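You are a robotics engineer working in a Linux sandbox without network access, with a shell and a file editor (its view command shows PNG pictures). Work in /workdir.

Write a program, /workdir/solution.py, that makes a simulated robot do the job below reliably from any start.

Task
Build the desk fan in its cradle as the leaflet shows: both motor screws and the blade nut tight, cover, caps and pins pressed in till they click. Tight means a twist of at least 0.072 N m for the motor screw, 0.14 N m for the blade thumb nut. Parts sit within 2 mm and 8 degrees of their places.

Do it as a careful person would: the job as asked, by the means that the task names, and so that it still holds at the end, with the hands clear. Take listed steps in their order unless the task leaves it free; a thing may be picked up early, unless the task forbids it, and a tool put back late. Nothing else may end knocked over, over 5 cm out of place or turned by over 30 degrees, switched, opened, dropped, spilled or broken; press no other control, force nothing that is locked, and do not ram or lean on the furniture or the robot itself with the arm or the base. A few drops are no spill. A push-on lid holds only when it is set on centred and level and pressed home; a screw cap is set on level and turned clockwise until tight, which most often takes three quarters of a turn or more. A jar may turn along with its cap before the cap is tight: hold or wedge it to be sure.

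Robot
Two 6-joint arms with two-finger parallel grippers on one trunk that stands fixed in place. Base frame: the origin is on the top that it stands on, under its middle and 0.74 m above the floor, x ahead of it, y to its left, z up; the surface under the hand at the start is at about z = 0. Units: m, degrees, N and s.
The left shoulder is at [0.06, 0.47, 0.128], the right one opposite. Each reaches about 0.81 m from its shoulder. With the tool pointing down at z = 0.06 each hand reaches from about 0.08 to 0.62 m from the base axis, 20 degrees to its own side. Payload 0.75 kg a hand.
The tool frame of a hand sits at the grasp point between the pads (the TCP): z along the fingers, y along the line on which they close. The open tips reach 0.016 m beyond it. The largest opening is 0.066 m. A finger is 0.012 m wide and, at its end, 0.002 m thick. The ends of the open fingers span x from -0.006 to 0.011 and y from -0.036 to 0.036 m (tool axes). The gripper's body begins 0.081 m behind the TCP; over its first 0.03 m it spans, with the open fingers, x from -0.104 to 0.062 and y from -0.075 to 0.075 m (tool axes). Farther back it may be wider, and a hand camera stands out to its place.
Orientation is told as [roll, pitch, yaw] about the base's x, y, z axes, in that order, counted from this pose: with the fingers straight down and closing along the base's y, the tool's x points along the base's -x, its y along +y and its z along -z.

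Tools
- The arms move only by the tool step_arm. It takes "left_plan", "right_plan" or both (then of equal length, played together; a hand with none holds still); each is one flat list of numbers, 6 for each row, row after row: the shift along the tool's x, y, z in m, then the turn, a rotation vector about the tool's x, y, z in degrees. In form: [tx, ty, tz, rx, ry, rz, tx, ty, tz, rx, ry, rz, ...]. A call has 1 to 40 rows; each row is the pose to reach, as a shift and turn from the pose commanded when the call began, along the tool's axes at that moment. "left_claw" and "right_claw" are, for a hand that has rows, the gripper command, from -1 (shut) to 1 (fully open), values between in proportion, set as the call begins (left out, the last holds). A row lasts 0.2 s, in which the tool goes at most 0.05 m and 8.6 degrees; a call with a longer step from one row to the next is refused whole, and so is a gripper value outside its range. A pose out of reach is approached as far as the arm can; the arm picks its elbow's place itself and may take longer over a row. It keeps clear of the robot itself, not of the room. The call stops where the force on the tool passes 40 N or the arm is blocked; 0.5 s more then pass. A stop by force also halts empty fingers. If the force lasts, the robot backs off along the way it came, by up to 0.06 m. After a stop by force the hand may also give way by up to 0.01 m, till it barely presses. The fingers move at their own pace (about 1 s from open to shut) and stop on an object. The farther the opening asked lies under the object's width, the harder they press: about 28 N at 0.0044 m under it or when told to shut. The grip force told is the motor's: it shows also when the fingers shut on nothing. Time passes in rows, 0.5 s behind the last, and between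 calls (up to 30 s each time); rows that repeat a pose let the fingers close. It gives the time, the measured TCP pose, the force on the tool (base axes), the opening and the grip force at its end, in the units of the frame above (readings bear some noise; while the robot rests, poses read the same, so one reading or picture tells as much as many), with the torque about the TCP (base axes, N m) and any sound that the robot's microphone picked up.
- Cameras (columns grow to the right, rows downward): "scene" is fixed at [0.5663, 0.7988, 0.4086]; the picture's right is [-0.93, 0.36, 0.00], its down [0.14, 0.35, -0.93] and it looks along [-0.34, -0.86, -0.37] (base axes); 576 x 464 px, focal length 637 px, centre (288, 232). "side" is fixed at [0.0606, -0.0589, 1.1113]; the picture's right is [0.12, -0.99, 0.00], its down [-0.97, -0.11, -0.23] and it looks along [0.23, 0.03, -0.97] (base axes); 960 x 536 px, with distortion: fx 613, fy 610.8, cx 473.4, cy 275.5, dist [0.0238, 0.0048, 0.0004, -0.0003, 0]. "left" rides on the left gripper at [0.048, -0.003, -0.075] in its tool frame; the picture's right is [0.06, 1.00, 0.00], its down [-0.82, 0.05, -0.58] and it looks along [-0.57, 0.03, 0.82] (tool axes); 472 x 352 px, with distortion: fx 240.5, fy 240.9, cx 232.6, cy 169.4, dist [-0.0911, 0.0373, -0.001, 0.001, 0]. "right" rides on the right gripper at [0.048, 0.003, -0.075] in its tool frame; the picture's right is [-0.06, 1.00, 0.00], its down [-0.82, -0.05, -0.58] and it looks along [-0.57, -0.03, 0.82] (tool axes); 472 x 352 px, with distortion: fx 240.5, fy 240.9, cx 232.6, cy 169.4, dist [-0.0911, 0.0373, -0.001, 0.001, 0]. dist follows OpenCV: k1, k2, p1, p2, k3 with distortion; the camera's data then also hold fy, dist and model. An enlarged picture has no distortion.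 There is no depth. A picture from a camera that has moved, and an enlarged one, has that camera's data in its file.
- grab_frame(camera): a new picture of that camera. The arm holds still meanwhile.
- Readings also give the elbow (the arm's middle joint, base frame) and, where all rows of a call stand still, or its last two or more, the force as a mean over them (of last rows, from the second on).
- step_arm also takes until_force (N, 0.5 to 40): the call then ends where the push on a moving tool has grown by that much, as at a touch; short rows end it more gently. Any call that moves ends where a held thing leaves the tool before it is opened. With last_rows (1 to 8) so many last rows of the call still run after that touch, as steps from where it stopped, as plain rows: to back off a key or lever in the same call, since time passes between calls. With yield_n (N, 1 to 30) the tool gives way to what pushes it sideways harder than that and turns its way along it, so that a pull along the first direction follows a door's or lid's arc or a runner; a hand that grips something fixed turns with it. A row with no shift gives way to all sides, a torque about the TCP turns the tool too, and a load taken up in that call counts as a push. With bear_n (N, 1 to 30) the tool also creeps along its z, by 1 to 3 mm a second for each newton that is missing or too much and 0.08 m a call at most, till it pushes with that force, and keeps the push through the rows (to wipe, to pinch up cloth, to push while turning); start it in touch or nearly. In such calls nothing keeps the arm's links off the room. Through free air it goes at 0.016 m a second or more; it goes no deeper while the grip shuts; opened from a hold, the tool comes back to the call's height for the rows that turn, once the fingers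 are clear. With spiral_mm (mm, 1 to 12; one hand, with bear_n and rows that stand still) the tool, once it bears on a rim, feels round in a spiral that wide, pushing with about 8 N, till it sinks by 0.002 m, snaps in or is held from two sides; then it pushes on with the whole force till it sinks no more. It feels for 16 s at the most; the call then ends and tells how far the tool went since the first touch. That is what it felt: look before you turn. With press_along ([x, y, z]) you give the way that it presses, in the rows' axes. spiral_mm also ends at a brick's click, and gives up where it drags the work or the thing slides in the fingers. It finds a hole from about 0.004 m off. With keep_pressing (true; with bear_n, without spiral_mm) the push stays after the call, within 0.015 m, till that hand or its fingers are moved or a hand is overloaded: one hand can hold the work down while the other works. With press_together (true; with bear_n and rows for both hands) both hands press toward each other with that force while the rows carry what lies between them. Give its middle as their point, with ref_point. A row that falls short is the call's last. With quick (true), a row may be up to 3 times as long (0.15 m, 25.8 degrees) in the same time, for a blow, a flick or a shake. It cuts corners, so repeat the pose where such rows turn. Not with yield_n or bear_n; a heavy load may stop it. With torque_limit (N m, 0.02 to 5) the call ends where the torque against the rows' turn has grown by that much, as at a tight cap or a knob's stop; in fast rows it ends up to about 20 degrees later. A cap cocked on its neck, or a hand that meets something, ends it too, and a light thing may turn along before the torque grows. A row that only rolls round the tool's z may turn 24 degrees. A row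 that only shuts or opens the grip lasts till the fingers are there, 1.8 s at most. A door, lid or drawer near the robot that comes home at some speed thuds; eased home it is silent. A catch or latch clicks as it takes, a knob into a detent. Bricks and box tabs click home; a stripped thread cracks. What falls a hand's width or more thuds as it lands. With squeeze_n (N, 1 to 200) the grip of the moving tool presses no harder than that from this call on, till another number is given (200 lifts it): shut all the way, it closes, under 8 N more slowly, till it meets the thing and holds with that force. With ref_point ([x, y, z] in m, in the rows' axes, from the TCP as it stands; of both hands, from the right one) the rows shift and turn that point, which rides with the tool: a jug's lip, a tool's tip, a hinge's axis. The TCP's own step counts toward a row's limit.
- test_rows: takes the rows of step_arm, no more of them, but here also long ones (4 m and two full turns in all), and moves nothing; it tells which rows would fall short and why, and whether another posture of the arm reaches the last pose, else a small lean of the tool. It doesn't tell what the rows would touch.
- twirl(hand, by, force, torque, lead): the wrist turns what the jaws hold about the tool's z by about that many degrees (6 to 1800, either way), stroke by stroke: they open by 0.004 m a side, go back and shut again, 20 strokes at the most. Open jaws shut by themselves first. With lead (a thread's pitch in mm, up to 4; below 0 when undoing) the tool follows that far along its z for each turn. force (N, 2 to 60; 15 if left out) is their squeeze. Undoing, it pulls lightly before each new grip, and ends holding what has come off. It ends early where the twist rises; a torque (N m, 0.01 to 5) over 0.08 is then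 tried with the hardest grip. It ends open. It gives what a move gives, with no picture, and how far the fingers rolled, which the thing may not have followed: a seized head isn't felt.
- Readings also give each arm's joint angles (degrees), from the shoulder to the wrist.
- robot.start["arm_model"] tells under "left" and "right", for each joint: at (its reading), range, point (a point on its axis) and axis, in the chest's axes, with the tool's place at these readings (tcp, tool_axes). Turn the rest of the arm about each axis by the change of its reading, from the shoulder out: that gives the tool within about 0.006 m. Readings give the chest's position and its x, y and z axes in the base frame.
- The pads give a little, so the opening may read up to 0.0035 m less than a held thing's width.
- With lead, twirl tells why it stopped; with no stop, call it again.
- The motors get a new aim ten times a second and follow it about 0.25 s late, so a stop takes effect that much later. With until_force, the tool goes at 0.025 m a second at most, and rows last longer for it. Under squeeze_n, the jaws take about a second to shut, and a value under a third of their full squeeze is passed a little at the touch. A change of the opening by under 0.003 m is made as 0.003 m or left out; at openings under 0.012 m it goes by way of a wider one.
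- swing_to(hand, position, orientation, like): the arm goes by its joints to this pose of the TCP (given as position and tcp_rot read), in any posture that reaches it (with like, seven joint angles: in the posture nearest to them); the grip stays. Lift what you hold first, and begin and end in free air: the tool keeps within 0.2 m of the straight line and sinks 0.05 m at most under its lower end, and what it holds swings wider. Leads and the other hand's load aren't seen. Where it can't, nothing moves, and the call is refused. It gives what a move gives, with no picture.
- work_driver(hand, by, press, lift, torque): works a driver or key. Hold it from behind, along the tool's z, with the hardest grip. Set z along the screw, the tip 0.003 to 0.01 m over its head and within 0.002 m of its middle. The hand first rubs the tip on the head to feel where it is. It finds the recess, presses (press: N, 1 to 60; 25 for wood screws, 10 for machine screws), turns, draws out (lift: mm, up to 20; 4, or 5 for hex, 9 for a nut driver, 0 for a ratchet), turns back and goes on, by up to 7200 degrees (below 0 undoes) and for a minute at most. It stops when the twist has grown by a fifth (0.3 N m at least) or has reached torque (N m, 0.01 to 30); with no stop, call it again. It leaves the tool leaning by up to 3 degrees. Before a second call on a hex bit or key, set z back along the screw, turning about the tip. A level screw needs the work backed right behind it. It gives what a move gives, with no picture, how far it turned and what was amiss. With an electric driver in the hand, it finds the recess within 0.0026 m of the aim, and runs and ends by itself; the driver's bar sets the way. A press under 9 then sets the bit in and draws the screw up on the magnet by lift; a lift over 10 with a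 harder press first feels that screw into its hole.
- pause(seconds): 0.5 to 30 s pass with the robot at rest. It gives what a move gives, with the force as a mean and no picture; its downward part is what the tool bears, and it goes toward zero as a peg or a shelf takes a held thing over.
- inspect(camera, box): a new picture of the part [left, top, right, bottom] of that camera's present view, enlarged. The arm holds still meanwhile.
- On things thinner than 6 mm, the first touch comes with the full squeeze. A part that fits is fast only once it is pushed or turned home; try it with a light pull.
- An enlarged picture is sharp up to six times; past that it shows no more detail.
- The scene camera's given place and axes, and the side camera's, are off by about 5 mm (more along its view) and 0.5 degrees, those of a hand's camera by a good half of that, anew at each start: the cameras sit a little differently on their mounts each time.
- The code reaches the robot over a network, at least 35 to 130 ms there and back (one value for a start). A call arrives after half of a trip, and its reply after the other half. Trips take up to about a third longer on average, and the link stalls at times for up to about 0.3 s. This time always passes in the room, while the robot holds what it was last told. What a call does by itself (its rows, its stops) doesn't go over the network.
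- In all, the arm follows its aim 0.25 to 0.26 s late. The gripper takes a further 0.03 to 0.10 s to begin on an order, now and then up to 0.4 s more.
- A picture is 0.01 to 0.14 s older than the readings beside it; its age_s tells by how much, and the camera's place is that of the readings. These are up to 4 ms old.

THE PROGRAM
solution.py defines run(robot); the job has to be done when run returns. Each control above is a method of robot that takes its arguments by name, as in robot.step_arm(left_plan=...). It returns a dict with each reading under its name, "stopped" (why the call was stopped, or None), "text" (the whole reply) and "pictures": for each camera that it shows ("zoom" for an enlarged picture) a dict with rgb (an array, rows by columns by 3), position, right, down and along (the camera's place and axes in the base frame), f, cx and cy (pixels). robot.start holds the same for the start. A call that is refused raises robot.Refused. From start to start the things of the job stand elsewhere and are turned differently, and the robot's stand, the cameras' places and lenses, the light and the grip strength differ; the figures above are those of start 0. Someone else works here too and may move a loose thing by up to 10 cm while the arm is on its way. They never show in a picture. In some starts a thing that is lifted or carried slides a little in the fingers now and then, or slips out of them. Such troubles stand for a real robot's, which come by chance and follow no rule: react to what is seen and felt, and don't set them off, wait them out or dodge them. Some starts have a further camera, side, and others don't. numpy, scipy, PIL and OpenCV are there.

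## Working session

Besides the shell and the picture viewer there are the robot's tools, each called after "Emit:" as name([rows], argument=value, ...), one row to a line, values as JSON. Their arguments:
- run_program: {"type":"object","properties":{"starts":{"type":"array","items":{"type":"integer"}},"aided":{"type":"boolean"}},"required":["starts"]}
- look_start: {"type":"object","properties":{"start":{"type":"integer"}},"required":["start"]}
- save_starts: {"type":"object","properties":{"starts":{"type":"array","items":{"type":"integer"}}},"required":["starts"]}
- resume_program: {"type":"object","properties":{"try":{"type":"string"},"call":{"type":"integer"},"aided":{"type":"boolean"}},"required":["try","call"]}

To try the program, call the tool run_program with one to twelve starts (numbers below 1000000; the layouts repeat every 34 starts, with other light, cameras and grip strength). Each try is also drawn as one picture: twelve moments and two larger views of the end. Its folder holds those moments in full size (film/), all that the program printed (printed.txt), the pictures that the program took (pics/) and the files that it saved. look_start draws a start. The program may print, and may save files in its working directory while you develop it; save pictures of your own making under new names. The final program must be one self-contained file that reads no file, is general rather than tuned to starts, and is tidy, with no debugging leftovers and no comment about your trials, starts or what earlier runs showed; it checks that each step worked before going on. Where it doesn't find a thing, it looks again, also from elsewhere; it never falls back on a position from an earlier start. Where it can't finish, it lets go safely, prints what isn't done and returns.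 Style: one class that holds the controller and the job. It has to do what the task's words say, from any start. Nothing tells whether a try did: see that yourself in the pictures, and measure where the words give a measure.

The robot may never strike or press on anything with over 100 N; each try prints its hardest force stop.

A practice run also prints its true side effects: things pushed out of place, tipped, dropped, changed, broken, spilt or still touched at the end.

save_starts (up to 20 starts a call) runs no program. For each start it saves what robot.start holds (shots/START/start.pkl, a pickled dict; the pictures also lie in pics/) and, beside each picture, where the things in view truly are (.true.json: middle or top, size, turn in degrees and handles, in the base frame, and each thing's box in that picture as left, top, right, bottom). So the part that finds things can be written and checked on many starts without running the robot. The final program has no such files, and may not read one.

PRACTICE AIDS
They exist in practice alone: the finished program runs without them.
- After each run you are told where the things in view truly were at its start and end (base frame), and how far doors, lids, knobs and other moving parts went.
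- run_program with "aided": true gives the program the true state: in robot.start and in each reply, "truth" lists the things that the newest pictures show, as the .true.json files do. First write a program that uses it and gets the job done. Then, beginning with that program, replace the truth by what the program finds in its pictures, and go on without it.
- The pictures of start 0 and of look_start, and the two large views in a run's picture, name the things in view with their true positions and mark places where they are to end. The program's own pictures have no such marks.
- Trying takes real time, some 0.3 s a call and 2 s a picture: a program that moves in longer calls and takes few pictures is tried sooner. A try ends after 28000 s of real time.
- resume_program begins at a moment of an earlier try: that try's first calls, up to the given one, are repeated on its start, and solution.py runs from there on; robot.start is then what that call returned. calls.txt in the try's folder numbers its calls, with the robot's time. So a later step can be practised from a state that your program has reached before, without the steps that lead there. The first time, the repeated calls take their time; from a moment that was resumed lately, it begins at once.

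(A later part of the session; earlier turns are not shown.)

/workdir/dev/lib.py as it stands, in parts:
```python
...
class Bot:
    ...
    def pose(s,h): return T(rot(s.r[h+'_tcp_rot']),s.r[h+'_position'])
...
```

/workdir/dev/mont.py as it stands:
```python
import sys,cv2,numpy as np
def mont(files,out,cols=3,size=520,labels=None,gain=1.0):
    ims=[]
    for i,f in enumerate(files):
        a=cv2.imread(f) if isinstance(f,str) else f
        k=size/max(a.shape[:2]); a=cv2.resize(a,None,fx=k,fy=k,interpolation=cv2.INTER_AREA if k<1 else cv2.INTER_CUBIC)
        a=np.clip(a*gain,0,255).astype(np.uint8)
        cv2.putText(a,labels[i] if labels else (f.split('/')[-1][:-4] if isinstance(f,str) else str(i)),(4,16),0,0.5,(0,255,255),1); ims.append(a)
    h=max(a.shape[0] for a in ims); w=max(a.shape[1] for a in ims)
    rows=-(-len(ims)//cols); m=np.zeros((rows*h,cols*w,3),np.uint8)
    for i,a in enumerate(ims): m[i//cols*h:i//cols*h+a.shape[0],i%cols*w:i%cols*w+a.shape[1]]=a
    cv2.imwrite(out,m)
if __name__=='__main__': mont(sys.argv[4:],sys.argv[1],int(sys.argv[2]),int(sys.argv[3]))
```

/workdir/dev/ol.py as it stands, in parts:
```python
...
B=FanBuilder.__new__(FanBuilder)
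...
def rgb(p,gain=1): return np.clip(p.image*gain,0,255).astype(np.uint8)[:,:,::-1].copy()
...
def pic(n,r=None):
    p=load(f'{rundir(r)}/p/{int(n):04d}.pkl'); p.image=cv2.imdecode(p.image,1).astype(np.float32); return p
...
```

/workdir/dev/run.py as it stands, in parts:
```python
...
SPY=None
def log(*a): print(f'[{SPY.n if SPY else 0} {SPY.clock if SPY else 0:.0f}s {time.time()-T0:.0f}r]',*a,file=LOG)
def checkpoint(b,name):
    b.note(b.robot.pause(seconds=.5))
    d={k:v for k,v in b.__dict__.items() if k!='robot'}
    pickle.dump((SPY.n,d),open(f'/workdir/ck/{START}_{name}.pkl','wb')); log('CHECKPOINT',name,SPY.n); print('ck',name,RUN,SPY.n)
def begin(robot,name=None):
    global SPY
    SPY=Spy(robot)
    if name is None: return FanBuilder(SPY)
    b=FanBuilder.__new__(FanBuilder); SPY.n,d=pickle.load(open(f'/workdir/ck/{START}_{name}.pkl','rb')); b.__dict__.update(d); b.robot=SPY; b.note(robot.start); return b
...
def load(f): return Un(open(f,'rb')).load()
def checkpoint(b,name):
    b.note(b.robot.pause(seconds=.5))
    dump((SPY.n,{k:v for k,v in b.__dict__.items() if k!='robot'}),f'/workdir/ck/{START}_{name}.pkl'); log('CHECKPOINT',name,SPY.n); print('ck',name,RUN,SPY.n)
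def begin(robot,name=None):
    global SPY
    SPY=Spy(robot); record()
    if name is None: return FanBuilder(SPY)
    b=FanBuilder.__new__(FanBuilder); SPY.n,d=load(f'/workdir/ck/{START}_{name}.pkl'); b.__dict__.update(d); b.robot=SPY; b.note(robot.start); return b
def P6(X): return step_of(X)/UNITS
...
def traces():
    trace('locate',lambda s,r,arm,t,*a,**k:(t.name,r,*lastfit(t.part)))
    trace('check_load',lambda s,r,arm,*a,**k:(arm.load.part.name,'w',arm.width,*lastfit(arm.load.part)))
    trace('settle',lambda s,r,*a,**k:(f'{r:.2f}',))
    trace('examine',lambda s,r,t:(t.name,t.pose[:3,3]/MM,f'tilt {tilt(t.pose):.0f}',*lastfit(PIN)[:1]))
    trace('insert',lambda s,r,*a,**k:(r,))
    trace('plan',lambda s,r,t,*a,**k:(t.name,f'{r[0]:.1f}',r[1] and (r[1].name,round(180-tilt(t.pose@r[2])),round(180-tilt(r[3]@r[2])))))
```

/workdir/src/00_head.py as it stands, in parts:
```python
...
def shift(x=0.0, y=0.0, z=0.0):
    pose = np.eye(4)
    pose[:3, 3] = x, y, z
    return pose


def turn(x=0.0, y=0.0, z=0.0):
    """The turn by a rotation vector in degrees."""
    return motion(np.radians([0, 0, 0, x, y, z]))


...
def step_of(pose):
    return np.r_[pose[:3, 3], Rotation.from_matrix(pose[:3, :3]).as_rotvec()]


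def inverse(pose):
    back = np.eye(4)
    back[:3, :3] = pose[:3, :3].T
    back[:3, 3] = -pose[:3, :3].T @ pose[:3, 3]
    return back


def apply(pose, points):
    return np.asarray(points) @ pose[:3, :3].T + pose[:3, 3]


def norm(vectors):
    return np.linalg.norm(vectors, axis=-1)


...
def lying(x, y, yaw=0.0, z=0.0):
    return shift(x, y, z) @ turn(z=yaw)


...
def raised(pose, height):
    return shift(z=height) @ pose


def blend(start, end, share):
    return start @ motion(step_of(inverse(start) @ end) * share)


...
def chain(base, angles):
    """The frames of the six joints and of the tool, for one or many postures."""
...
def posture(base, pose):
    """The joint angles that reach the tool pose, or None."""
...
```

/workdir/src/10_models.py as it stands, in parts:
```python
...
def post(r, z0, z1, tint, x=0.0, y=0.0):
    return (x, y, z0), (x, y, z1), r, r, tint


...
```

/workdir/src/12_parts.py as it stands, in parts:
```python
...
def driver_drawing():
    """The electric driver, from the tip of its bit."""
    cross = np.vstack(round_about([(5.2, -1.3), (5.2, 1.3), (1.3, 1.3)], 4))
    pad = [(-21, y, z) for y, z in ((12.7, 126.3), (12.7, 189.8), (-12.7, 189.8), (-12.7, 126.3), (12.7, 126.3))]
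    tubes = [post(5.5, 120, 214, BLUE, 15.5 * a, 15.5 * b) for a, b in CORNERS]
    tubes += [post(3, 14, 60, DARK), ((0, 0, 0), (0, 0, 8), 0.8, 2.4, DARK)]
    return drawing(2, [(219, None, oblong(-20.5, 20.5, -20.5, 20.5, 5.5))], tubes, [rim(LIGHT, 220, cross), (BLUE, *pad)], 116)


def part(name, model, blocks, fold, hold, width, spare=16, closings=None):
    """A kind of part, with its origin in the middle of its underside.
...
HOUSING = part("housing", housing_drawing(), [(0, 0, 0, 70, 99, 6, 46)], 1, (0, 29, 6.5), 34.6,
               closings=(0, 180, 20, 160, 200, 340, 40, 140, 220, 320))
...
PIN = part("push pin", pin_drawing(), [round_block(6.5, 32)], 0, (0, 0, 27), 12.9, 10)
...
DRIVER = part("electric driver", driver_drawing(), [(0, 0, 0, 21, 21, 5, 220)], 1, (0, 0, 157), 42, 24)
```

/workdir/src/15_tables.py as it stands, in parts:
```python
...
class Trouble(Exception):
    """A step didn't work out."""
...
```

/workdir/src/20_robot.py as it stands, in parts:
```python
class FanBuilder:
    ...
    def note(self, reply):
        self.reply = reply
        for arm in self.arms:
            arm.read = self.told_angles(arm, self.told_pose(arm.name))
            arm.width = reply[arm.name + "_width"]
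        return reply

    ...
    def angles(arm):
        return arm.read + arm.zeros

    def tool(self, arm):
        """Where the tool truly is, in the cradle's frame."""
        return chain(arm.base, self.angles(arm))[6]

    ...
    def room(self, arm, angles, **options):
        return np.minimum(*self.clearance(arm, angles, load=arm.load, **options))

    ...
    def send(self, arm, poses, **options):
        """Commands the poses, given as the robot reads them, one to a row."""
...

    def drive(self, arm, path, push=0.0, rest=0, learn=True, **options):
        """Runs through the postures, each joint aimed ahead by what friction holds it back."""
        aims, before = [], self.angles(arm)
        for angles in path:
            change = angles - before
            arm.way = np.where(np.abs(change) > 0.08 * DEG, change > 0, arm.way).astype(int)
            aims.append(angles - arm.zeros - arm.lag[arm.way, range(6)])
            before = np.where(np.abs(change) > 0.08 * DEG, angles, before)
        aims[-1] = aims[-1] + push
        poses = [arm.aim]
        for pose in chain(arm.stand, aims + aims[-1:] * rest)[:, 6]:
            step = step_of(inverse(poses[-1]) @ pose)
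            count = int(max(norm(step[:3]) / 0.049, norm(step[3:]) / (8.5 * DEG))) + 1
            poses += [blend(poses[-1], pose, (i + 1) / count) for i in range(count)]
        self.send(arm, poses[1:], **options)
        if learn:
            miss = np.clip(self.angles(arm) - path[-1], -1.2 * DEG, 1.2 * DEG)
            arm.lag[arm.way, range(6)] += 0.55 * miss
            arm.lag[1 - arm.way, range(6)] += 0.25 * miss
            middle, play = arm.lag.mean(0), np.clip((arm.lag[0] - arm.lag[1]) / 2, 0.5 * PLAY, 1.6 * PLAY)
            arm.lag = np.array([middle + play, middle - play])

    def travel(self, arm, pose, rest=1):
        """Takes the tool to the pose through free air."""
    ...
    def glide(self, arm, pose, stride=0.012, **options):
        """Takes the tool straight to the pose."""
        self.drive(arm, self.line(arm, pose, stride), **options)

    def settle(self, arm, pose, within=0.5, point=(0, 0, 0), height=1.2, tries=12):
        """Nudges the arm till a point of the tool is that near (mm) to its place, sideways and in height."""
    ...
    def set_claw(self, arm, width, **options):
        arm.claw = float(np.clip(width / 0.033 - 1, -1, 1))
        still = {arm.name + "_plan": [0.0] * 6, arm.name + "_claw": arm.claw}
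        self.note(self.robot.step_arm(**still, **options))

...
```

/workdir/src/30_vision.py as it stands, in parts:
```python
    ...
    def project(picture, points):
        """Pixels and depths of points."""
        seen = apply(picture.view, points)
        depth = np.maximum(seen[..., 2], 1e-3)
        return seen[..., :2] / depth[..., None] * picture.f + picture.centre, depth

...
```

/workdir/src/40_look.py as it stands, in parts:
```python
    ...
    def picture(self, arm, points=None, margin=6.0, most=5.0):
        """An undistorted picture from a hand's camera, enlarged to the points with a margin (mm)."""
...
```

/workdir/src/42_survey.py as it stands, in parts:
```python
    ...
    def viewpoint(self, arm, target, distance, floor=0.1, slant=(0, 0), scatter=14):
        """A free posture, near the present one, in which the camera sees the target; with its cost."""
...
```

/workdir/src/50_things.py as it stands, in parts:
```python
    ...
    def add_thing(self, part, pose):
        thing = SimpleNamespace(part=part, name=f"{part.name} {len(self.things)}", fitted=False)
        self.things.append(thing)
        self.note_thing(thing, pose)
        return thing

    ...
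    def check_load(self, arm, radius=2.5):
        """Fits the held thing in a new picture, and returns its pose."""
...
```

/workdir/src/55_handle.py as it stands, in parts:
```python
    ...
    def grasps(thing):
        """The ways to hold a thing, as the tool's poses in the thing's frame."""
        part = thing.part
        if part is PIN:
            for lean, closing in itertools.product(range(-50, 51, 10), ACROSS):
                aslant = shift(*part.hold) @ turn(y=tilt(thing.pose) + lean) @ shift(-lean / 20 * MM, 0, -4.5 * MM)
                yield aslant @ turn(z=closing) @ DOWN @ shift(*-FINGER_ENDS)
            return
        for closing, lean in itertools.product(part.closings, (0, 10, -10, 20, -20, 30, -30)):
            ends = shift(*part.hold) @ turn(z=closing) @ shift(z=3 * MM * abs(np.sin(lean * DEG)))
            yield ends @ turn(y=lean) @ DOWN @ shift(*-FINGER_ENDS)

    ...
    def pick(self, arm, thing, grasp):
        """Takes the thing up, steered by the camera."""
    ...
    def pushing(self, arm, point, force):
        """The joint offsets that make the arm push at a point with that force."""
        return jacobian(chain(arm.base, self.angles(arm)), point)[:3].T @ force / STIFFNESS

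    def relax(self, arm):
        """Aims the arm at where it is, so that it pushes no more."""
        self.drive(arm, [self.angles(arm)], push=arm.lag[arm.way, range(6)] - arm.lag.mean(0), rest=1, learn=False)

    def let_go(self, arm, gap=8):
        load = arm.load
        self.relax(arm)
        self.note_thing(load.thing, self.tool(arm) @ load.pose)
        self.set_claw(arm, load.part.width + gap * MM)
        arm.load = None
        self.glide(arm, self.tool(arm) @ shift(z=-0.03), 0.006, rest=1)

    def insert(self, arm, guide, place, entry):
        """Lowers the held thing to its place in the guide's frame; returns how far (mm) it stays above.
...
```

View /workdir/v/a.png

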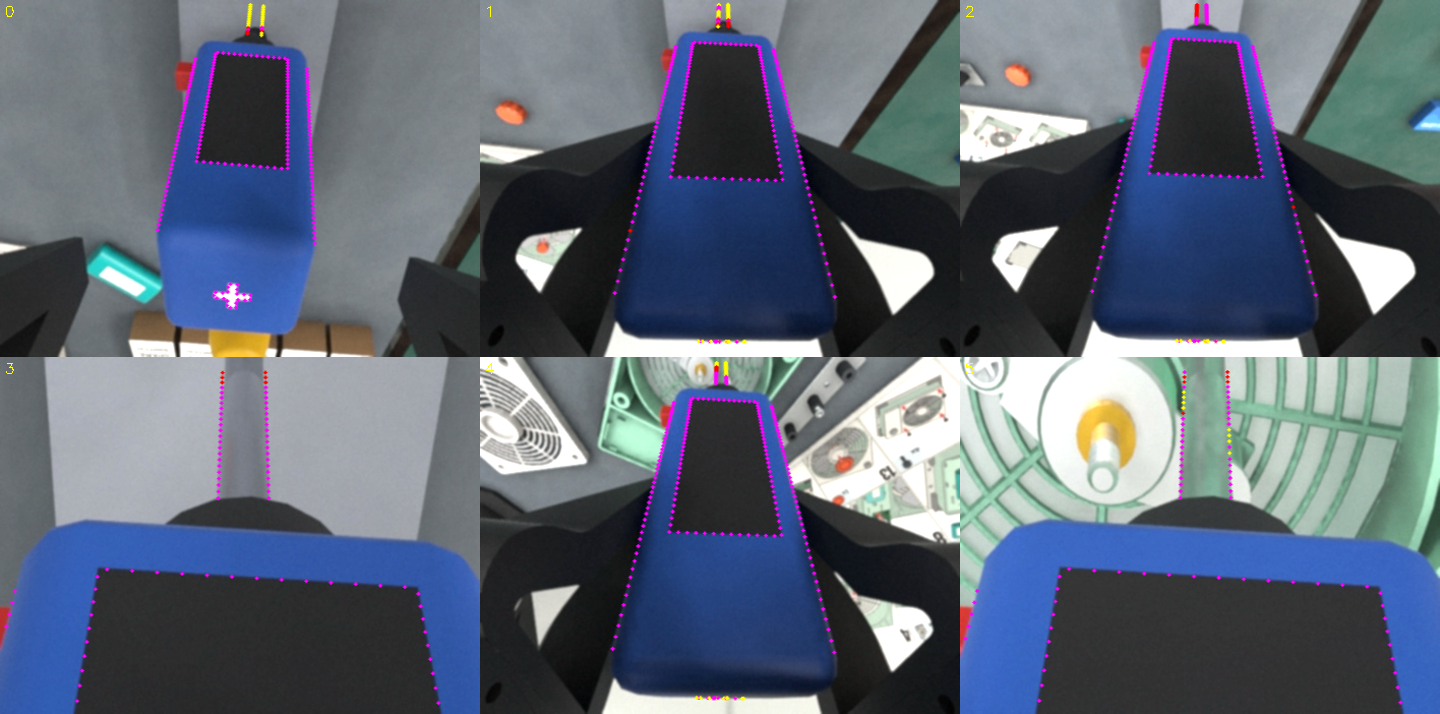

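```bash
cd /workdir && python3 - <<'E'
s=open('src/12_parts.py').read()
s=s.replace("pad = [(-21, y, z) for y, z in ((12.7, 126.3), (12.7, 189.8), (-12.7, 189.8), (-12.7, 126.3), (12.7, 126.3))]","pad = [(-21.2, y, z) for y, z in ((12.8, 126.3), (12.8, 189.8), (-12.8, 189.8), (-12.8, 126.3), (12.8, 126.3))]")
s=s.replace("tubes += [post(3, 14, 60, DARK), ((0, 0, 0), (0, 0, 8), 0.8, 2.4, DARK)]","tubes += [post(3.3, 26, 60, DARK), post(3, 13, 24, DARK), ((0, 0, 0), (0, 0, 8), 0.8, 2.4, DARK)]")
open('src/12_parts.py','w').write(s)
s=open('src/55_handle.py').read()
s=s.replace('''        part = thing.part
        if part is PIN:
''','''        part = thing.part
        if part is DRIVER:
            yield shift(*part.hold) @ turn(y=-14) @ DOWN @ shift(-3 * MM, 0, -2 * MM)
            return
        if part is PIN:
''')
open('src/55_handle.py','w').write(s)
E
cat > solution.py <<'E'
import sys; sys.path.insert(0,'/workdir/dev')
from run import *
@guarded
def run(robot):
    b=begin(robot,'screw_free'); traces(); arm=b.left
    del b.blocks['driver']
    t=b.add_thing(DRIVER,shift(-.0045,.424,.006)); g=next(b.grasps(t))
    b.pick(arm,t,g); log('home',P6(t.pose)); b.home=t.pose
    b.glide(arm,raised(b.tool(arm),.056),0.005,rest=1)
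    b.glide(arm,shift(-.02)@b.tool(arm),0.005,rest=2)
    b.check_load(arm); log('held',P6(arm.load.pose))
    b.picture(arm,[(b.tool(arm)@arm.load.pose)[:3,3]],10)
    H=b.the(HOUSING); S=H.pose@shift(-.026,.029,.0335)
    yaw=np.degrees(np.arctan2(*(S[:3,3]-arm.base[:3,3])[1::-1])); X=lying(*S[:2,3],yaw,S[2,3]); log(P6(X))
    b.travel(arm,raised(X,.025)@inverse(arm.load.pose),rest=3)
    b.check_load(arm); log('held',P6(arm.load.pose))
    b.picture(arm,[S[:3,3]],25)
    c,goal=b.viewpoint(b.right,S[:3,3],0.15,0.08,(40,25),6); b.travel(b.right,goal,rest=3)
    p=b.picture(b.right,[S[:3,3]],30); p.driver=b.tool(arm)@arm.load.pose; p.S=S
    b.glide(arm,raised(X,.004)@inverse(arm.load.pose),.005,rest=2)
    b.settle(arm,raised(X,.003)@inverse(arm.load.pose),.4,arm.load.pose[:3,3],1)
    p=b.picture(arm,[S[:3,3]],15); p.driver=b.tool(arm)@arm.load.pose; p.S=S
    p=b.picture(b.right,[S[:3,3]],15); p.driver=b.tool(arm)@arm.load.pose; p.S=S
    b.X=X; checkpoint(b,'driver_over')
E
```

```text
(no output)
```

Emit:
resume_program(try="016_start5", call=185, aided=true)

```text
start 5: the program ran to its end; ended at 375 s after 30 calls; force stops 0; side effects: df tools power is still touched; picture: runs/029_start5/film.png
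truly, at the start (base frame, m): desk fan housing middle [0.185, 0.204, 0.024], turned 61.0 degrees; eared motor middle [0.203, -0.015, 0.023], turned 95.0 degrees; fan rotor middle [0.533, -0.358, 0.005], turned 110.0 degrees; battery pack middle [0.549, 0.274, 0.009], turned 50.0 degrees; speed board middle [0.397, -0.226, 0.014], turned -54.0 degrees; front guard middle [0.136, -0.197, 0.014], turned -141.0 degrees; motor screw middle [0.45, 0.055, 0.03], turned 0.0 degrees; motor screw middle [0.45, 0.015, 0.03], turned 0.0 degrees; push pin middle [0.272, -0.04, 0.013], turned -72.0 degrees; push pin middle [0.318, -0.262, 0.005], turned -94.0 degrees; push pin middle [0.453, -0.278, 0.005], turned 177.0 degrees; push pin middle [0.327, -0.295, 0.005], turned -84.0 degrees; blade thumb nut middle [0.446, 0.133, 0.007], turned 83.0 degrees; battery cover middle [0.208, -0.532, 0.01], turned -120.0 degrees; speed wheel cap middle [0.359, -0.491, 0.007], turned -148.0 degrees; hub cap middle [0.348, -0.405, 0.005], turned -113.0 degrees
truly, at the end (base frame, m): desk fan housing middle [0.316, -0.044, 0.032], turned 0.0 degrees; eared motor middle [0.316, -0.015, 0.034], turned 1.0 degrees; fan rotor middle [0.533, -0.358, 0.005], turned 110.0 degrees; battery pack middle [0.549, 0.274, 0.009], turned 50.0 degrees; speed board middle [0.397, -0.226, 0.014], turned -54.0 degrees; front guard middle [0.136, -0.197, 0.014], turned -141.0 degrees; motor screw middle [0.29, -0.015, 0.032], turned -28.0 degrees; motor screw middle [0.45, 0.015, 0.03], turned 0.0 degrees; push pin middle [0.137, -0.046, 0.005], turned -89.0 degrees; push pin middle [0.318, -0.262, 0.005], turned -94.0 degrees; push pin middle [0.453, -0.278, 0.005], turned 177.0 degrees; push pin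 middle [0.327, -0.295, 0.005], turned -84.0 degrees; blade thumb nut middle [0.446, 0.133, 0.007], turned 83.0 degrees; battery cover middle [0.208, -0.532, 0.01], turned -120.0 degrees; speed wheel cap middle [0.359, -0.491, 0.007], turned -148.0 degrees; hub cap middle [0.348, -0.405, 0.005], turned -113.0 degrees
ck driver_over 029_start5 215
```

```bash
cd /workdir/dev; ./lg; cat > mark.py <<'E'
from ol import *
ims=[]
for a in sys.argv[1:]:
    p=pic(a); im=rgb(p,1.1)
    for k,c in (('driver',(0,0,255)),('S',(255,0,255))):
        if hasattr(p,k): cv2.circle(im,tuple(np.round(B.project(p,getattr(p,k)[:3,3])[0]*16).astype(int)),32,c,-1,cv2.LINE_AA,4)
    ims.append(im)
mont(ims,'/workdir/v/a.png',3,480,sys.argv[1:])
E
python3 mark.py $(ls ../runs/029*/p | tail -7 | sed 's/.pkl//' | sed 2d)
```

```text
[189 342s 3r] locate electric driver 16 True share 0.81 n 203 moved [-1.34  0.6  -0.75  0.37  0.33 -0.24]
[191 345s 4r] locate electric driver 16 True share 0.73 n 184 moved [-0.19 -0.09  0.33 -0.02  0.12  0.29]
[193 347s 5r] settle 0.49
[195 349s 6r] settle 0.79
[198 353s 8r] check_load electric driver w 0.0414 share 0.74 n 172 moved [ 0.56  0.29  0.54 -0.   -0.19  0.56]
[198 353s 8r] home [ -4.03 424.51   5.58   0.35   0.45   0.05]
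[201 358s 11r] check_load electric driver w 0.0414 share 0.86 n 201 moved [ 0.53 -0.31  0.08 -0.08 -0.15 -0.33]
[201 358s 11r] held [  40.12   -0.28  152.59   -0.42 -166.27   -0.21]
[202 358s 11r] [-26.33  29.75  41.77   0.     0.   -65.35]
[204 362s 13r] check_load electric driver w 0.0414 share 0.85 n 199 moved [-0.14  0.42  0.03  0.1   0.02  0.44]
[204 362s 13r] held [  40.25    0.14  152.52   -1.05 -166.25    0.02]
[212 374s 20r] settle 0.29
[215 375s 22r] CHECKPOINT driver_over 215
```

View /workdir/v/a.png

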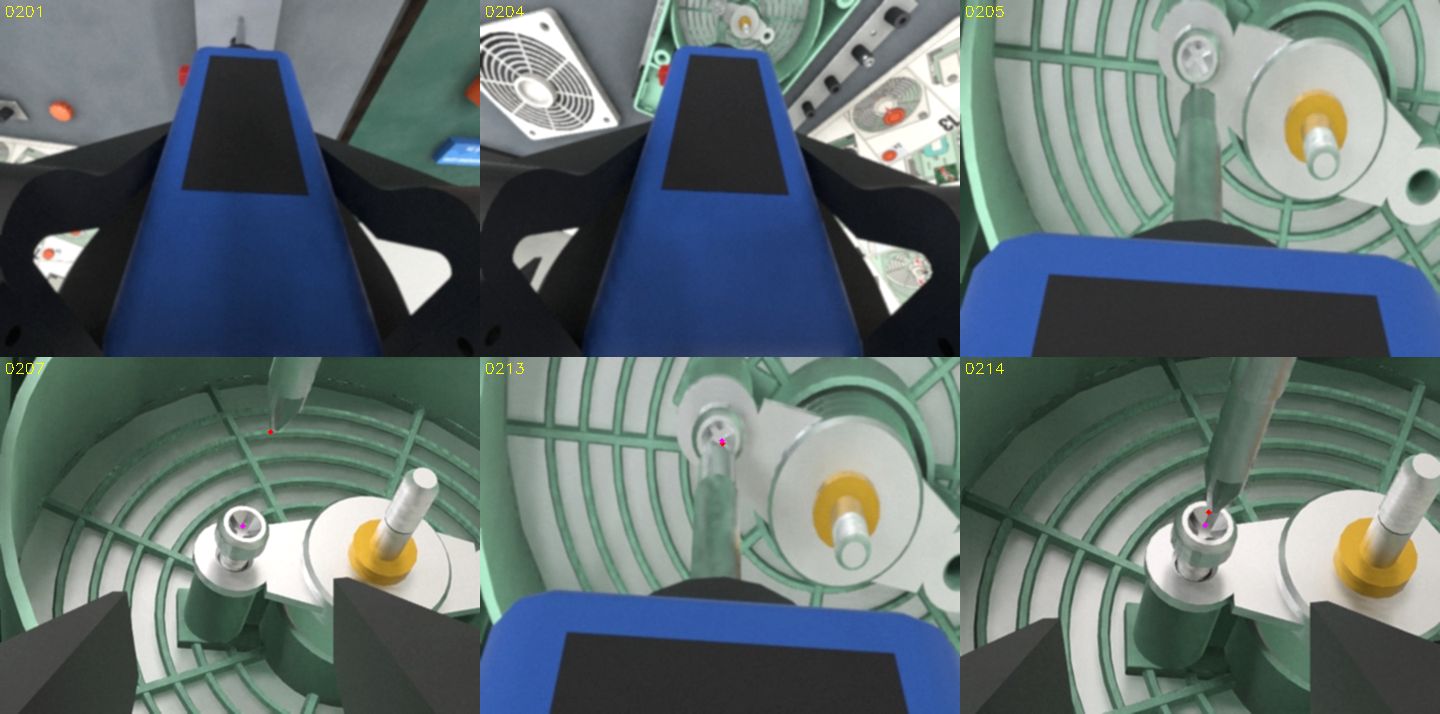

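```bash
cd /workdir; cat > solution.py <<'E'
import sys; sys.path.insert(0,'/workdir/dev')
from run import *
import run as R
@guarded
def run(robot):
    b=begin(robot,'driver_over'); traces(); arm=b.left; X=b.X
    def st(tag):
        p=b.picture(b.right,[X[:3,3]],15); p.driver=b.tool(arm)@arm.load.pose; p.S=X
        s=[(t['centre'],t['yaw'],t['tilt']) for t in R.SPY.truth if t['name']=='motor screw' and t['centre'][0]<.4]
        log(tag,p.n,P6(inverse(X)@p.driver),b.reply['left_contact_force'],s)
    st(0)
    for F,dz in ((2,-2),(5,-2),(8,-2),(11,-3),(14,-4),(17,-5),(17,-6),(20,-7)):
        push=b.pushing(arm,X[:3,3],(0,0,-F))
        b.glide(arm,raised(X,dz*MM)@inverse(arm.load.pose),.003,rest=3,push=push,learn=False); st(F)
        log(b.reply['text'][-300:]) if F==17 else 0
        b.note(b.robot.pause(seconds=1.5)); st('wait')
    b.check_load(arm)
    b.relax(arm); st('relaxed')
    b.glide(arm,raised(X,.02)@inverse(arm.load.pose),.003,rest=3); st('up')
    b.check_load(arm)
E
```

```text
(no output)
```

Emit:
resume_program(try="029_start5", call=215, aided=true)

```text
start 5: the program ran to its end; ended at 411 s after 39 calls; force stops 0; side effects: df tools power is still touched; df housing is still touched; picture: runs/030_start5/film.png
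truly, at the start (base frame, m): desk fan housing middle [0.185, 0.204, 0.024], turned 61.0 degrees; eared motor middle [0.203, -0.015, 0.023], turned 95.0 degrees; fan rotor middle [0.533, -0.358, 0.005], turned 110.0 degrees; battery pack middle [0.549, 0.274, 0.009], turned 50.0 degrees; speed board middle [0.397, -0.226, 0.014], turned -54.0 degrees; front guard middle [0.136, -0.197, 0.014], turned -141.0 degrees; motor screw middle [0.45, 0.055, 0.03], turned 0.0 degrees; motor screw middle [0.45, 0.015, 0.03], turned 0.0 degrees; push pin middle [0.272, -0.04, 0.013], turned -72.0 degrees; push pin middle [0.318, -0.262, 0.005], turned -94.0 degrees; push pin middle [0.453, -0.278, 0.005], turned 177.0 degrees; push pin middle [0.327, -0.295, 0.005], turned -84.0 degrees; blade thumb nut middle [0.446, 0.133, 0.007], turned 83.0 degrees; battery cover middle [0.208, -0.532, 0.01], turned -120.0 degrees; speed wheel cap middle [0.359, -0.491, 0.007], turned -148.0 degrees; hub cap middle [0.348, -0.405, 0.005], turned -113.0 degrees
truly, at the end (base frame, m): desk fan housing middle [0.321, -0.052, 0.047], turned -25.0 degrees; eared motor middle [0.333, -0.026, 0.052], turned -25.0 degrees; fan rotor middle [0.533, -0.358, 0.005], turned 110.0 degrees; battery pack middle [0.549, 0.274, 0.009], turned 50.0 degrees; speed board middle [0.397, -0.226, 0.014], turned -54.0 degrees; front guard middle [0.136, -0.197, 0.014], turned -141.0 degrees; motor screw middle [0.31, -0.014, 0.049], turned 153.0 degrees; motor screw middle [0.45, 0.015, 0.03], turned 0.0 degrees; push pin middle [0.137, -0.046, 0.005], turned -89.0 degrees; push pin middle [0.318, -0.262, 0.005], turned -94.0 degrees; push pin middle [0.453, -0.278, 0.005], turned 177.0 degrees; push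 pin middle [0.327, -0.295, 0.005], turned -84.0 degrees; blade thumb nut middle [0.446, 0.133, 0.007], turned 83.0 degrees; battery cover middle [0.208, -0.532, 0.01], turned -120.0 degrees; speed wheel cap middle [0.359, -0.491, 0.007], turned -148.0 degrees; hub cap middle [0.348, -0.405, 0.005], turned -113.0 degrees
```

```bash
cd /workdir/dev; ./lg
```

```text
[216 375s 17r] 0 216 [-0.18  0.14  2.21 -0.27  0.09  0.19] [10.1, -21.9, 3.2] [([0.29, -0.015, 0.032], -28.0, 0)]
[218 377s 18r] 2 218 [-0.81  0.39 -3.66  0.22  0.18  0.17] [9.8, -22.2, 3.8] [([0.29, -0.015, 0.032], -28.0, 0)]
[220 379s 20r] wait 220 [-0.81  0.38 -3.54  0.22  0.11  0.17] [9.0, -19.0, 1.7] [([0.29, -0.015, 0.032], -28.0, 0)]
[222 381s 21r] 5 222 [-1.16  0.23 -2.94  0.02  0.17  0.21] [0.2, -1.0, -6.7] [([0.29, -0.015, 0.032], -28.0, 0)]
[224 383s 23r] wait 224 [-1.92  0.11 -2.44  0.02  0.26  0.2 ] [1.6, -2.6, -6.4] [([0.29, -0.015, 0.032], -28.0, 0)]
[226 384s 24r] 8 226 [-0.82  0.23 -4.    0.01  0.37  0.19] [-6.1, 14.5, -4.0] [([0.29, -0.015, 0.032], -90.0, 0)]
[228 386s 26r] wait 228 [-0.95  0.27 -4.3   0.01  0.46  0.19] [-5.6, 12.3, -1.6] [([0.29, -0.015, 0.032], 55.0, 0)]
[230 388s 27r] 11 230 [-3.43  0.15 -4.76  0.01  0.67  0.2 ] [8.1, -18.8, 8.7] [([0.29, -0.015, 0.031], -167.0, 0)]
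[232 390s 29r] wait 232 [-4.15  0.13 -5.15  0.    0.76  0.2 ] [6.4, -15.9, 5.8] [([0.29, -0.015, 0.031], -20.0, 0)]
[234 392s 31r] 14 234 [-4.24  0.1  -5.77 -0.08  0.48  0.21] [6.5, -16.5, 11.1] [([0.29, -0.015, 0.03], 54.0, 0)]
[236 394s 33r] wait 236 [-5.04 -0.01 -6.96 -0.08  0.66  0.2 ] [5.6, -12.4, 8.5] [([0.29, -0.015, 0.029], 28.0, 0)]
[238 395s 35r] 17 238 [-5.41  0.   -8.1  -0.08  0.96  0.18] [-4.3, 8.6, 10.3] [([0.29, -0.015, 0.028], -7.0, 0)]
[238 395s 35r] 3
right_finger_force: 0.0
right_joint angles: [46.8, 6.7, 0.0, 131.9, 117.9, 31.6, 31.3]
right_elbow: [0.1251, -0.4011, 0.4189]
left joints allow a turn about the tool's z of: [170.0, -170.0]
chest position: [0.0, 0.0002, 0.1281]
chest axes: [[1.0, 0.0, 0.0001], [0.0, 1.0, 0.0], [-0.0001, 0.0, 1.0]]
[239 398s 37r] TEXT heard: click
[240 398s 37r] wait 240 [-5.41 -0.14 -9.7  -1.01  1.13  3.65] [-2.3, 2.8, 9.8] [([0.29, -0.015, 0.027], -179.0, 0)]
[242 400s 40r] 17 242 [-3.74  0.55 -9.76 -0.33  0.83  2.64] [6.1, -14.9, 7.6] [([0.291, -0.016, 0.027], -180.0, 0)]
[242 400s 40r] : 0.0213
right_finger_force: 0.0
right_joint angles: [46.8, 6.8, 0.0, 131.9, 117.9, 31.6, 31.3]
right_elbow: [0.1251, -0.4011, 0.4189]
left joints allow a turn about the tool's z of: [170.0, -170.0]
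chest position: [0.0, 0.0002, 0.1281]
chest axes: [[1.0, 0.0, 0.0], [0.0, 1.0, 0.0], [0.0, 0.0, 1.0]]
[243 402s 42r] TEXT heard: click
[244 402s 43r] wait 244 [-3.97  0.66 -9.77 -0.24  0.84  2.96] [5.3, -13.5, 7.0] [([0.291, -0.016, 0.027], 180.0, 0)]
[246 404s 45r] 20 246 [-4.29  0.58 -9.95 -0.33  0.83  2.64] [0.8, -2.8, 6.6] [([0.291, -0.016, 0.027], 179.0, 0)]
[247 406s 47r] TEXT heard: click
[248 406s 48r] wait 248 [-4.77  0.56 -9.94 -0.33  0.92  2.64] [1.6, -3.6, 6.6] [([0.291, -0.016, 0.027], 179.0, 0)]
[249 406s 48r] check_load electric driver w 0.0414 share 0.76 n 176 moved [ 5.   -0.21  0.28 -0.06 -1.92  0.05]
[251 408s 49r] relaxed 251 [ 0.08  0.75 -9.65 -0.35 -0.99  2.88] [5.1, -11.7, 2.3] [([0.291, -0.016, 0.027], 178.0, 0)]
[253 411s 53r] up 253 [-1.02 -1.39 17.13  0.18  0.28 -0.05] [-5.9, 12.5, -10.4] [([0.31, -0.014, 0.049], 153.0, 9)]
[254 411s 53r] check_load electric driver w 0.0414 share 0.75 n 171 moved [ 6.42  0.77  0.    0.35 -2.5   0.12]
```

```bash
cd /workdir/dev; python3 mark.py 218 236 240 248 251 253
```

```text
(no output)
```

View /workdir/v/a.png

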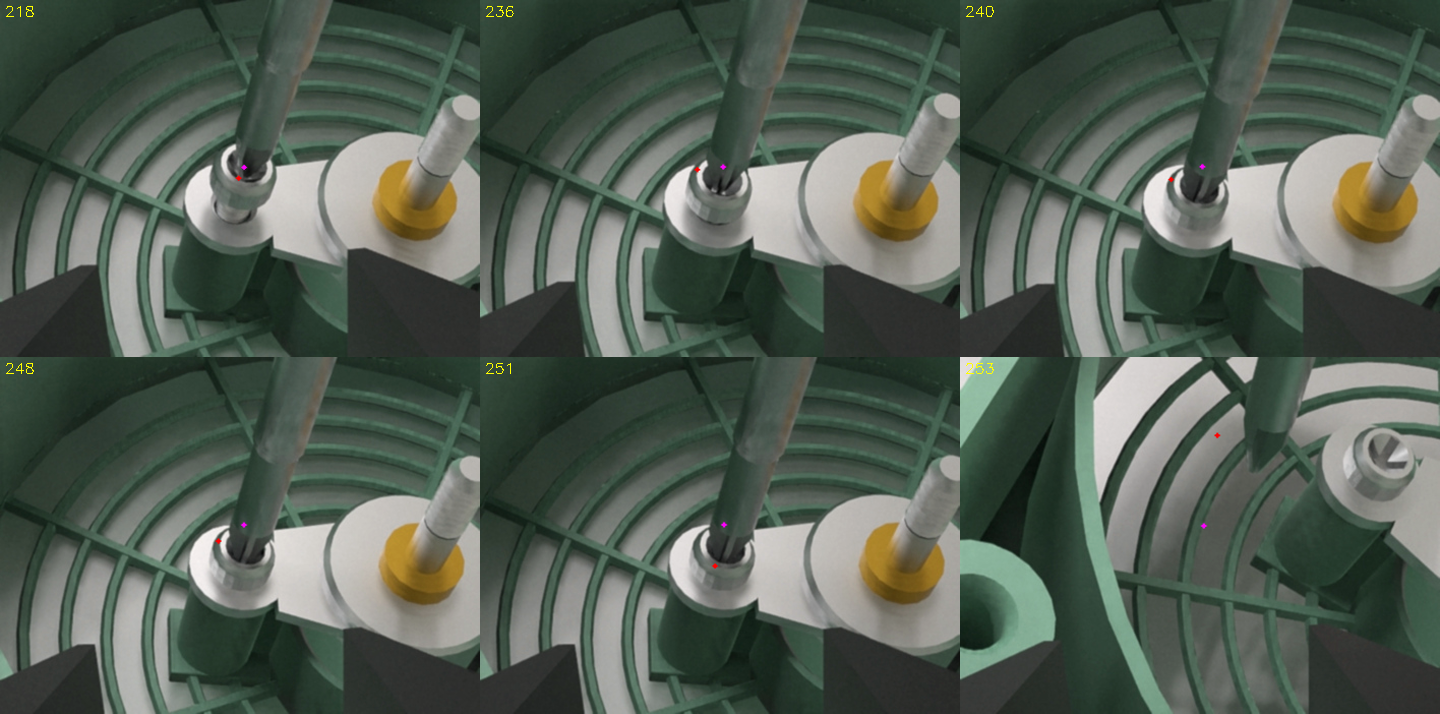

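```bash
cd /workdir; cat > solution.py <<'E'
import sys; sys.path.insert(0,'/workdir/dev')
from run import *
import run as R
@guarded
def run(robot):
    b=begin(robot,'driver_over'); traces(); arm=b.left; X=b.X
    def st(tag):
        p=b.picture(b.right,[X[:3,3]],15); p.driver=b.tool(arm)@arm.load.pose; p.S=X
        s=[(t['centre'],t['yaw'],t['tilt']) for t in R.SPY.truth if t['name']=='motor screw' and t['centre'][0]<.4]
        log(tag,p.n,P6(inverse(X)@p.driver),b.reply['left_wrist_torque'],s)
    b.glide(arm,raised(X,-3*MM)@inverse(arm.load.pose),.003,rest=2,push=b.pushing(arm,X[:3,3],(0,0,-2)),learn=False); st('in')
    b.drive(arm,[posture(arm.base,raised(X,-8*MM)@inverse(arm.load.pose))],rest=2,push=b.pushing(arm,X[:3,3],(0,0,-12)),learn=False); st('push')
    for k in range(15):
        r=b.note(b.robot.pause(seconds=1.5)); st('wait')
        if 'click' in r['text']: break
    log([k for k in r if k not in('text','pictures')][-8:], r.get('heard'))
    checkpoint(b,'driver_click')
    b.check_load(arm)
    b.relax(arm); st('relaxed')
    T=b.tool(arm)
    for h in (1.5,3,5,8,14):
        b.glide(arm,raised(T,h*MM),.003,rest=2); st(f'up {h}')
    b.check_load(arm)
E
```

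```text
(no output)
```

Emit:
resume_program(try="029_start5", call=215, aided=true)

```text
start 5: the program ran to its end; ended at 419 s after 49 calls; force stops 0; side effects: df tools power is still touched; picture: runs/031_start5/film.png
truly, at the start (base frame, m): desk fan housing middle [0.185, 0.204, 0.024], turned 61.0 degrees; eared motor middle [0.203, -0.015, 0.023], turned 95.0 degrees; fan rotor middle [0.533, -0.358, 0.005], turned 110.0 degrees; battery pack middle [0.549, 0.274, 0.009], turned 50.0 degrees; speed board middle [0.397, -0.226, 0.014], turned -54.0 degrees; front guard middle [0.136, -0.197, 0.014], turned -141.0 degrees; motor screw middle [0.45, 0.055, 0.03], turned 0.0 degrees; motor screw middle [0.45, 0.015, 0.03], turned 0.0 degrees; push pin middle [0.272, -0.04, 0.013], turned -72.0 degrees; push pin middle [0.318, -0.262, 0.005], turned -94.0 degrees; push pin middle [0.453, -0.278, 0.005], turned 177.0 degrees; push pin middle [0.327, -0.295, 0.005], turned -84.0 degrees; blade thumb nut middle [0.446, 0.133, 0.007], turned 83.0 degrees; battery cover middle [0.208, -0.532, 0.01], turned -120.0 degrees; speed wheel cap middle [0.359, -0.491, 0.007], turned -148.0 degrees; hub cap middle [0.348, -0.405, 0.005], turned -113.0 degrees
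truly, at the end (base frame, m): desk fan housing middle [0.317, -0.045, 0.032], turned 0.0 degrees; eared motor middle [0.316, -0.016, 0.034], turned 0.0 degrees; fan rotor middle [0.533, -0.358, 0.005], turned 110.0 degrees; battery pack middle [0.549, 0.274, 0.009], turned 50.0 degrees; speed board middle [0.397, -0.226, 0.014], turned -54.0 degrees; front guard middle [0.136, -0.197, 0.014], turned -141.0 degrees; motor screw middle [0.291, -0.016, 0.027], turned -176.0 degrees; motor screw middle [0.45, 0.015, 0.03], turned 0.0 degrees; push pin middle [0.137, -0.046, 0.005], turned -89.0 degrees; push pin middle [0.318, -0.262, 0.005], turned -94.0 degrees; push pin middle [0.453, -0.278, 0.005], turned 177.0 degrees; push pin middle [0.327, -0.295, 0.005], turned -84.0 degrees; blade thumb nut middle [0.446, 0.133, 0.007], turned 83.0 degrees; battery cover middle [0.208, -0.532, 0.01], turned -120.0 degrees; speed wheel cap middle [0.359, -0.491, 0.007], turned -148.0 degrees; hub cap middle [0.348, -0.405, 0.005], turned -113.0 degrees
ck driver_click 031_start5 250
```

```bash
cd /workdir/dev; ./lg
```

```text
[217 377s 1r] in 217 [-0.62  0.43 -3.58  0.21  0.08  0.26] [0.27, 0.29, -0.01] [([0.29, -0.015, 0.032], -28.0, 0)]
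[219 378s 3r] push 219 [-1.96  0.19 -4.17  0.02 -0.02  0.33] [-0.09, -0.12, 0.04] [([0.29, -0.015, 0.032], 100.0, 0)]
[221 380s 4r] wait 221 [-3.35  0.56 -5.43  0.02  0.18  0.34] [-0.22, -0.16, 0.03] [([0.29, -0.015, 0.031], -100.0, 0)]
[223 382s 6r] wait 223 [-3.98  0.25 -6.1  -0.07  0.29  0.32] [-0.31, -0.18, -0.01] [([0.29, -0.015, 0.03], 16.0, 0)]
[225 384s 8r] wait 225 [-4.42  0.33 -6.6  -0.07  0.37  0.32] [-0.32, -0.22, 0.02] [([0.29, -0.015, 0.03], 173.0, 0)]
[227 386s 10r] wait 227 [-4.95  0.23 -6.89 -0.07  0.47  0.32] [-0.36, -0.2, 0.05] [([0.29, -0.015, 0.029], -30.0, 0)]
[229 389s 12r] wait 229 [-5.16  0.29 -7.17 -0.08  0.48  0.32] [-0.34, -0.23, 0.02] [([0.29, -0.015, 0.029], 166.0, 0)]
[231 391s 14r] wait 231 [-5.22  0.11 -7.5  -0.08  0.54  0.32] [-0.37, -0.19, 0.06] [([0.29, -0.015, 0.029], 38.0, 0)]
[233 393s 16r] wait 233 [-5.33  0.16 -7.79 -0.08  0.55  0.32] [-0.35, -0.23, 0.0] [([0.29, -0.015, 0.028], -125.0, 0)]
[235 395s 18r] wait 235 [-5.96  0.41 -8.26 -0.08  0.67  0.32] [-0.41, -0.17, 0.0] [([0.29, -0.015, 0.028], 117.0, 0)]
[237 397s 20r] wait 237 [-6.21  0.4  -8.53 -0.08  0.7   0.31] [-0.33, -0.15, 0.0] [([0.29, -0.015, 0.028], 27.0, 0)]
[239 399s 22r] wait 239 [-6.27  0.53 -8.63 -0.08  0.69  0.31] [-0.3, -0.16, -0.02] [([0.29, -0.015, 0.028], -50.0, 0)]
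[241 401s 24r] wait 241 [-6.84  0.34 -9.34 -0.08  0.85  0.31] [-0.42, -0.24, 0.0] [([0.29, -0.015, 0.028], -50.0, 0)]
[243 404s 26r] wait 243 [-6.86  0.34 -9.53 -0.08  0.86  0.31] [-0.35, -0.18, -0.03] [([0.29, -0.015, 0.028], -50.0, 0)]
[245 406s 28r] wait 245 [-6.95  0.38 -9.53 -0.08  0.86  0.31] [-0.32, -0.18, 0.02] [([0.29, -0.015, 0.028], -50.0, 0)]
[247 408s 30r] wait 247 [-7.13  0.25 -9.62 -0.36  0.89  1.54] [-0.4, -0.09, 0.21] [([0.29, -0.015, 0.027], -104.0, 0)]
[248 410s 31r] TEXT heard: click
[249 410s 32r] wait 249 [-7.19  0.16 -9.64 -1.1   0.91  3.66] [-0.43, -0.01, 0.52] [([0.291, -0.015, 0.027], -176.0, 0)]
[249 410s 32r] ['right_width', 'right_finger_force', 'right_joint angles', 'right_elbow', 'chest position', 'chest axes', 'heard', 'truth'] click
[250 411s 33r] CHECKPOINT driver_click 250
[251 411s 33r] check_load electric driver w 0.0414 share 0.72 n 167 moved [ 6.55 -0.38  0.16 -0.11 -2.52 -0.16]
[253 412s 34r] relaxed 253 [-0.73  0.29 -9.51 -1.04 -1.62  3.35] [0.45, 0.09, 0.1] [([0.291, -0.015, 0.027], -177.0, 0)]
[255 413s 36r] up 1.5 255 [-0.95  0.01 -8.98 -1.14 -1.61  3.51] [-0.69, -0.44, 0.06] [([0.29, -0.015, 0.028], -177.0, 0)]
[257 414s 37r] up 3 257 [-0.79  0.12 -5.79 -1.23 -1.64  3.57] [-0.57, -0.22, 0.0] [([0.291, -0.016, 0.031], -177.0, 1)]
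[259 416s 39r] up 5 259 [-0.83  2.04 -5.79 -0.57 -1.62  3.33] [-0.31, -0.03, 0.01] [([0.291, -0.016, 0.027], -176.0, 0)]
[261 417s 40r] up 8 261 [-1.31  0.37 -2.32 -0.85 -1.6   3.24] [-0.3, -0.27, 0.06] [([0.291, -0.016, 0.027], -176.0, 0)]
[263 419s 41r] up 14 263 [-0.89  0.51  5.58 -0.85 -1.79  3.19] [-0.25, -0.29, 0.01] [([0.291, -0.016, 0.027], -176.0, 0)]
[264 419s 41r] check_load electric driver w 0.0414 share 0.81 n 186 moved [ 1.04  0.14  0.1   0.03 -0.38  0.17]
```

```bash
cd /workdir
python3 - <<'E'
s=open('src/55_handle.py').read()
s=s.replace('''    def let_go(self''','''    def press(self, arm, goal, point, forces, rest=3):
        """Pushes down with each force in turn, keeping the tool plumb with the goal; yields after each.

        point: where it pushes, in the tool's frame. What it yields is how far (mm) that is above its goal.
        """
        def height():
            return apply(self.tool(arm), point)[2] - apply(goal, point)[2]

        trim = np.zeros(6)
        for force in forces:
            plumb = posture(arm.base, raised(goal, height()))
            if plumb is None:
                raise Trouble(f"out of the {arm.name} arm's reach")
            trim = np.clip(trim + 0.7 * (plumb - self.angles(arm)), -1.5 * DEG, 1.5 * DEG)
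            push = self.pushing(arm, apply(goal, point), (0, 0, -force))
            friction = arm.lag.mean(0) + np.array([0, -1, -1, 0, 0, 0]) * np.sign(push) * PLAY
            self.aim_at(arm, [plumb - arm.zeros - friction + push + trim] * (1 + rest))
            yield height() / MM

    def let_go(self''')
open('src/55_handle.py','w').write(s)
s=open('src/20_robot.py').read()
old=s[s.index('        poses = [arm.aim]\n'):s.index('        if learn:')]
s=s.replace(old,"        self.aim_at(arm, aims + aims[-1:] * rest, **options)\n")
s=s.replace('''    def drive(self''','''    def aim_at(self, arm, aims, **options):
        """Commands the joint angles, given as the robot reads them."""
        poses = [arm.aim]
        for pose in chain(arm.stand, aims)[:, 6]:
            step = step_of(inverse(poses[-1]) @ pose)
            count = int(max(norm(step[:3]) / 0.049, norm(step[3:]) / (8.5 * DEG))) + 1
            poses += [blend(poses[-1], pose, (i + 1) / count) for i in range(count)]
        self.send(arm, poses[1:], **options)

    def drive(self''')
open('src/20_robot.py','w').write(s)
E
cat > solution.py <<'E'
import sys; sys.path.insert(0,'/workdir/dev')
from run import *
import run as R
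@guarded
def run(robot):
    b=begin(robot,'driver_over'); traces(); arm=b.left; X=b.X; H=b.the(HOUSING); r=b.right
    def st(tag):
        p=b.picture(b.right,[X[:3,3]],15); p.driver=b.tool(arm)@arm.load.pose; p.S=X
        s=[(t['centre'],t['yaw'],t['tilt']) for t in R.SPY.truth if t['name']=='motor screw' and t['centre'][0]<.4]
        log(tag,p.n,P6(inverse(X)@p.driver),b.reply['left_contact_force'],s)
    spot=apply(H.pose,(0,-.052,.039))
    yaw=np.degrees(np.arctan2(*(spot-r.base[:3,3])[1::-1]))
    b.glide(r,b.tool(r)@shift(z=-.05))
    b.set_claw(r,0.03)
    best=min(((b.room(r,posture(r.base,T),touching=[H.name]).min(),lean,T) for lean in (30,40) for T in [lying(*spot[:2],yaw,spot[2]+.002)@turn(y=-lean)@DOWN@shift(*-FINGER_ENDS)]),key=lambda x:-x[0]); log(best[:2]); T=best[2]
    b.travel(r,raised(T,.025)); b.glide(r,T,.005,rest=2)
    for h in b.press(r,T,FINGER_ENDS,(3,5)): log('hold',h)
    b.settle(arm,raised(X,.003)@inverse(arm.load.pose),.4,arm.load.pose[:3,3],1); st('over')
    G=raised(X,-3*MM)@inverse(arm.load.pose)
    b.glide(arm,G,.003,rest=2,push=b.pushing(arm,X[:3,3],(0,0,-2)),learn=False); st('in')
    for h in b.press(arm,G,arm.load.pose[:3,3],np.linspace(9,22,20),4):
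        heard=b.reply.get('heard'); st(f'press {h:.1f}')
        if heard: break
    b.check_load(arm)
    b.relax(arm); st('relaxed')
    T=b.tool(arm)
    for h in (3,5,8,14):
        b.glide(arm,raised(T,h*MM),.003,rest=2); st(f'up {h}')
    b.check_load(arm)
    b.relax(r); b.glide(r,raised(b.tool(r),.03)); st('off')
    checkpoint(b,'driven')
E
```

```text
(no output)
```

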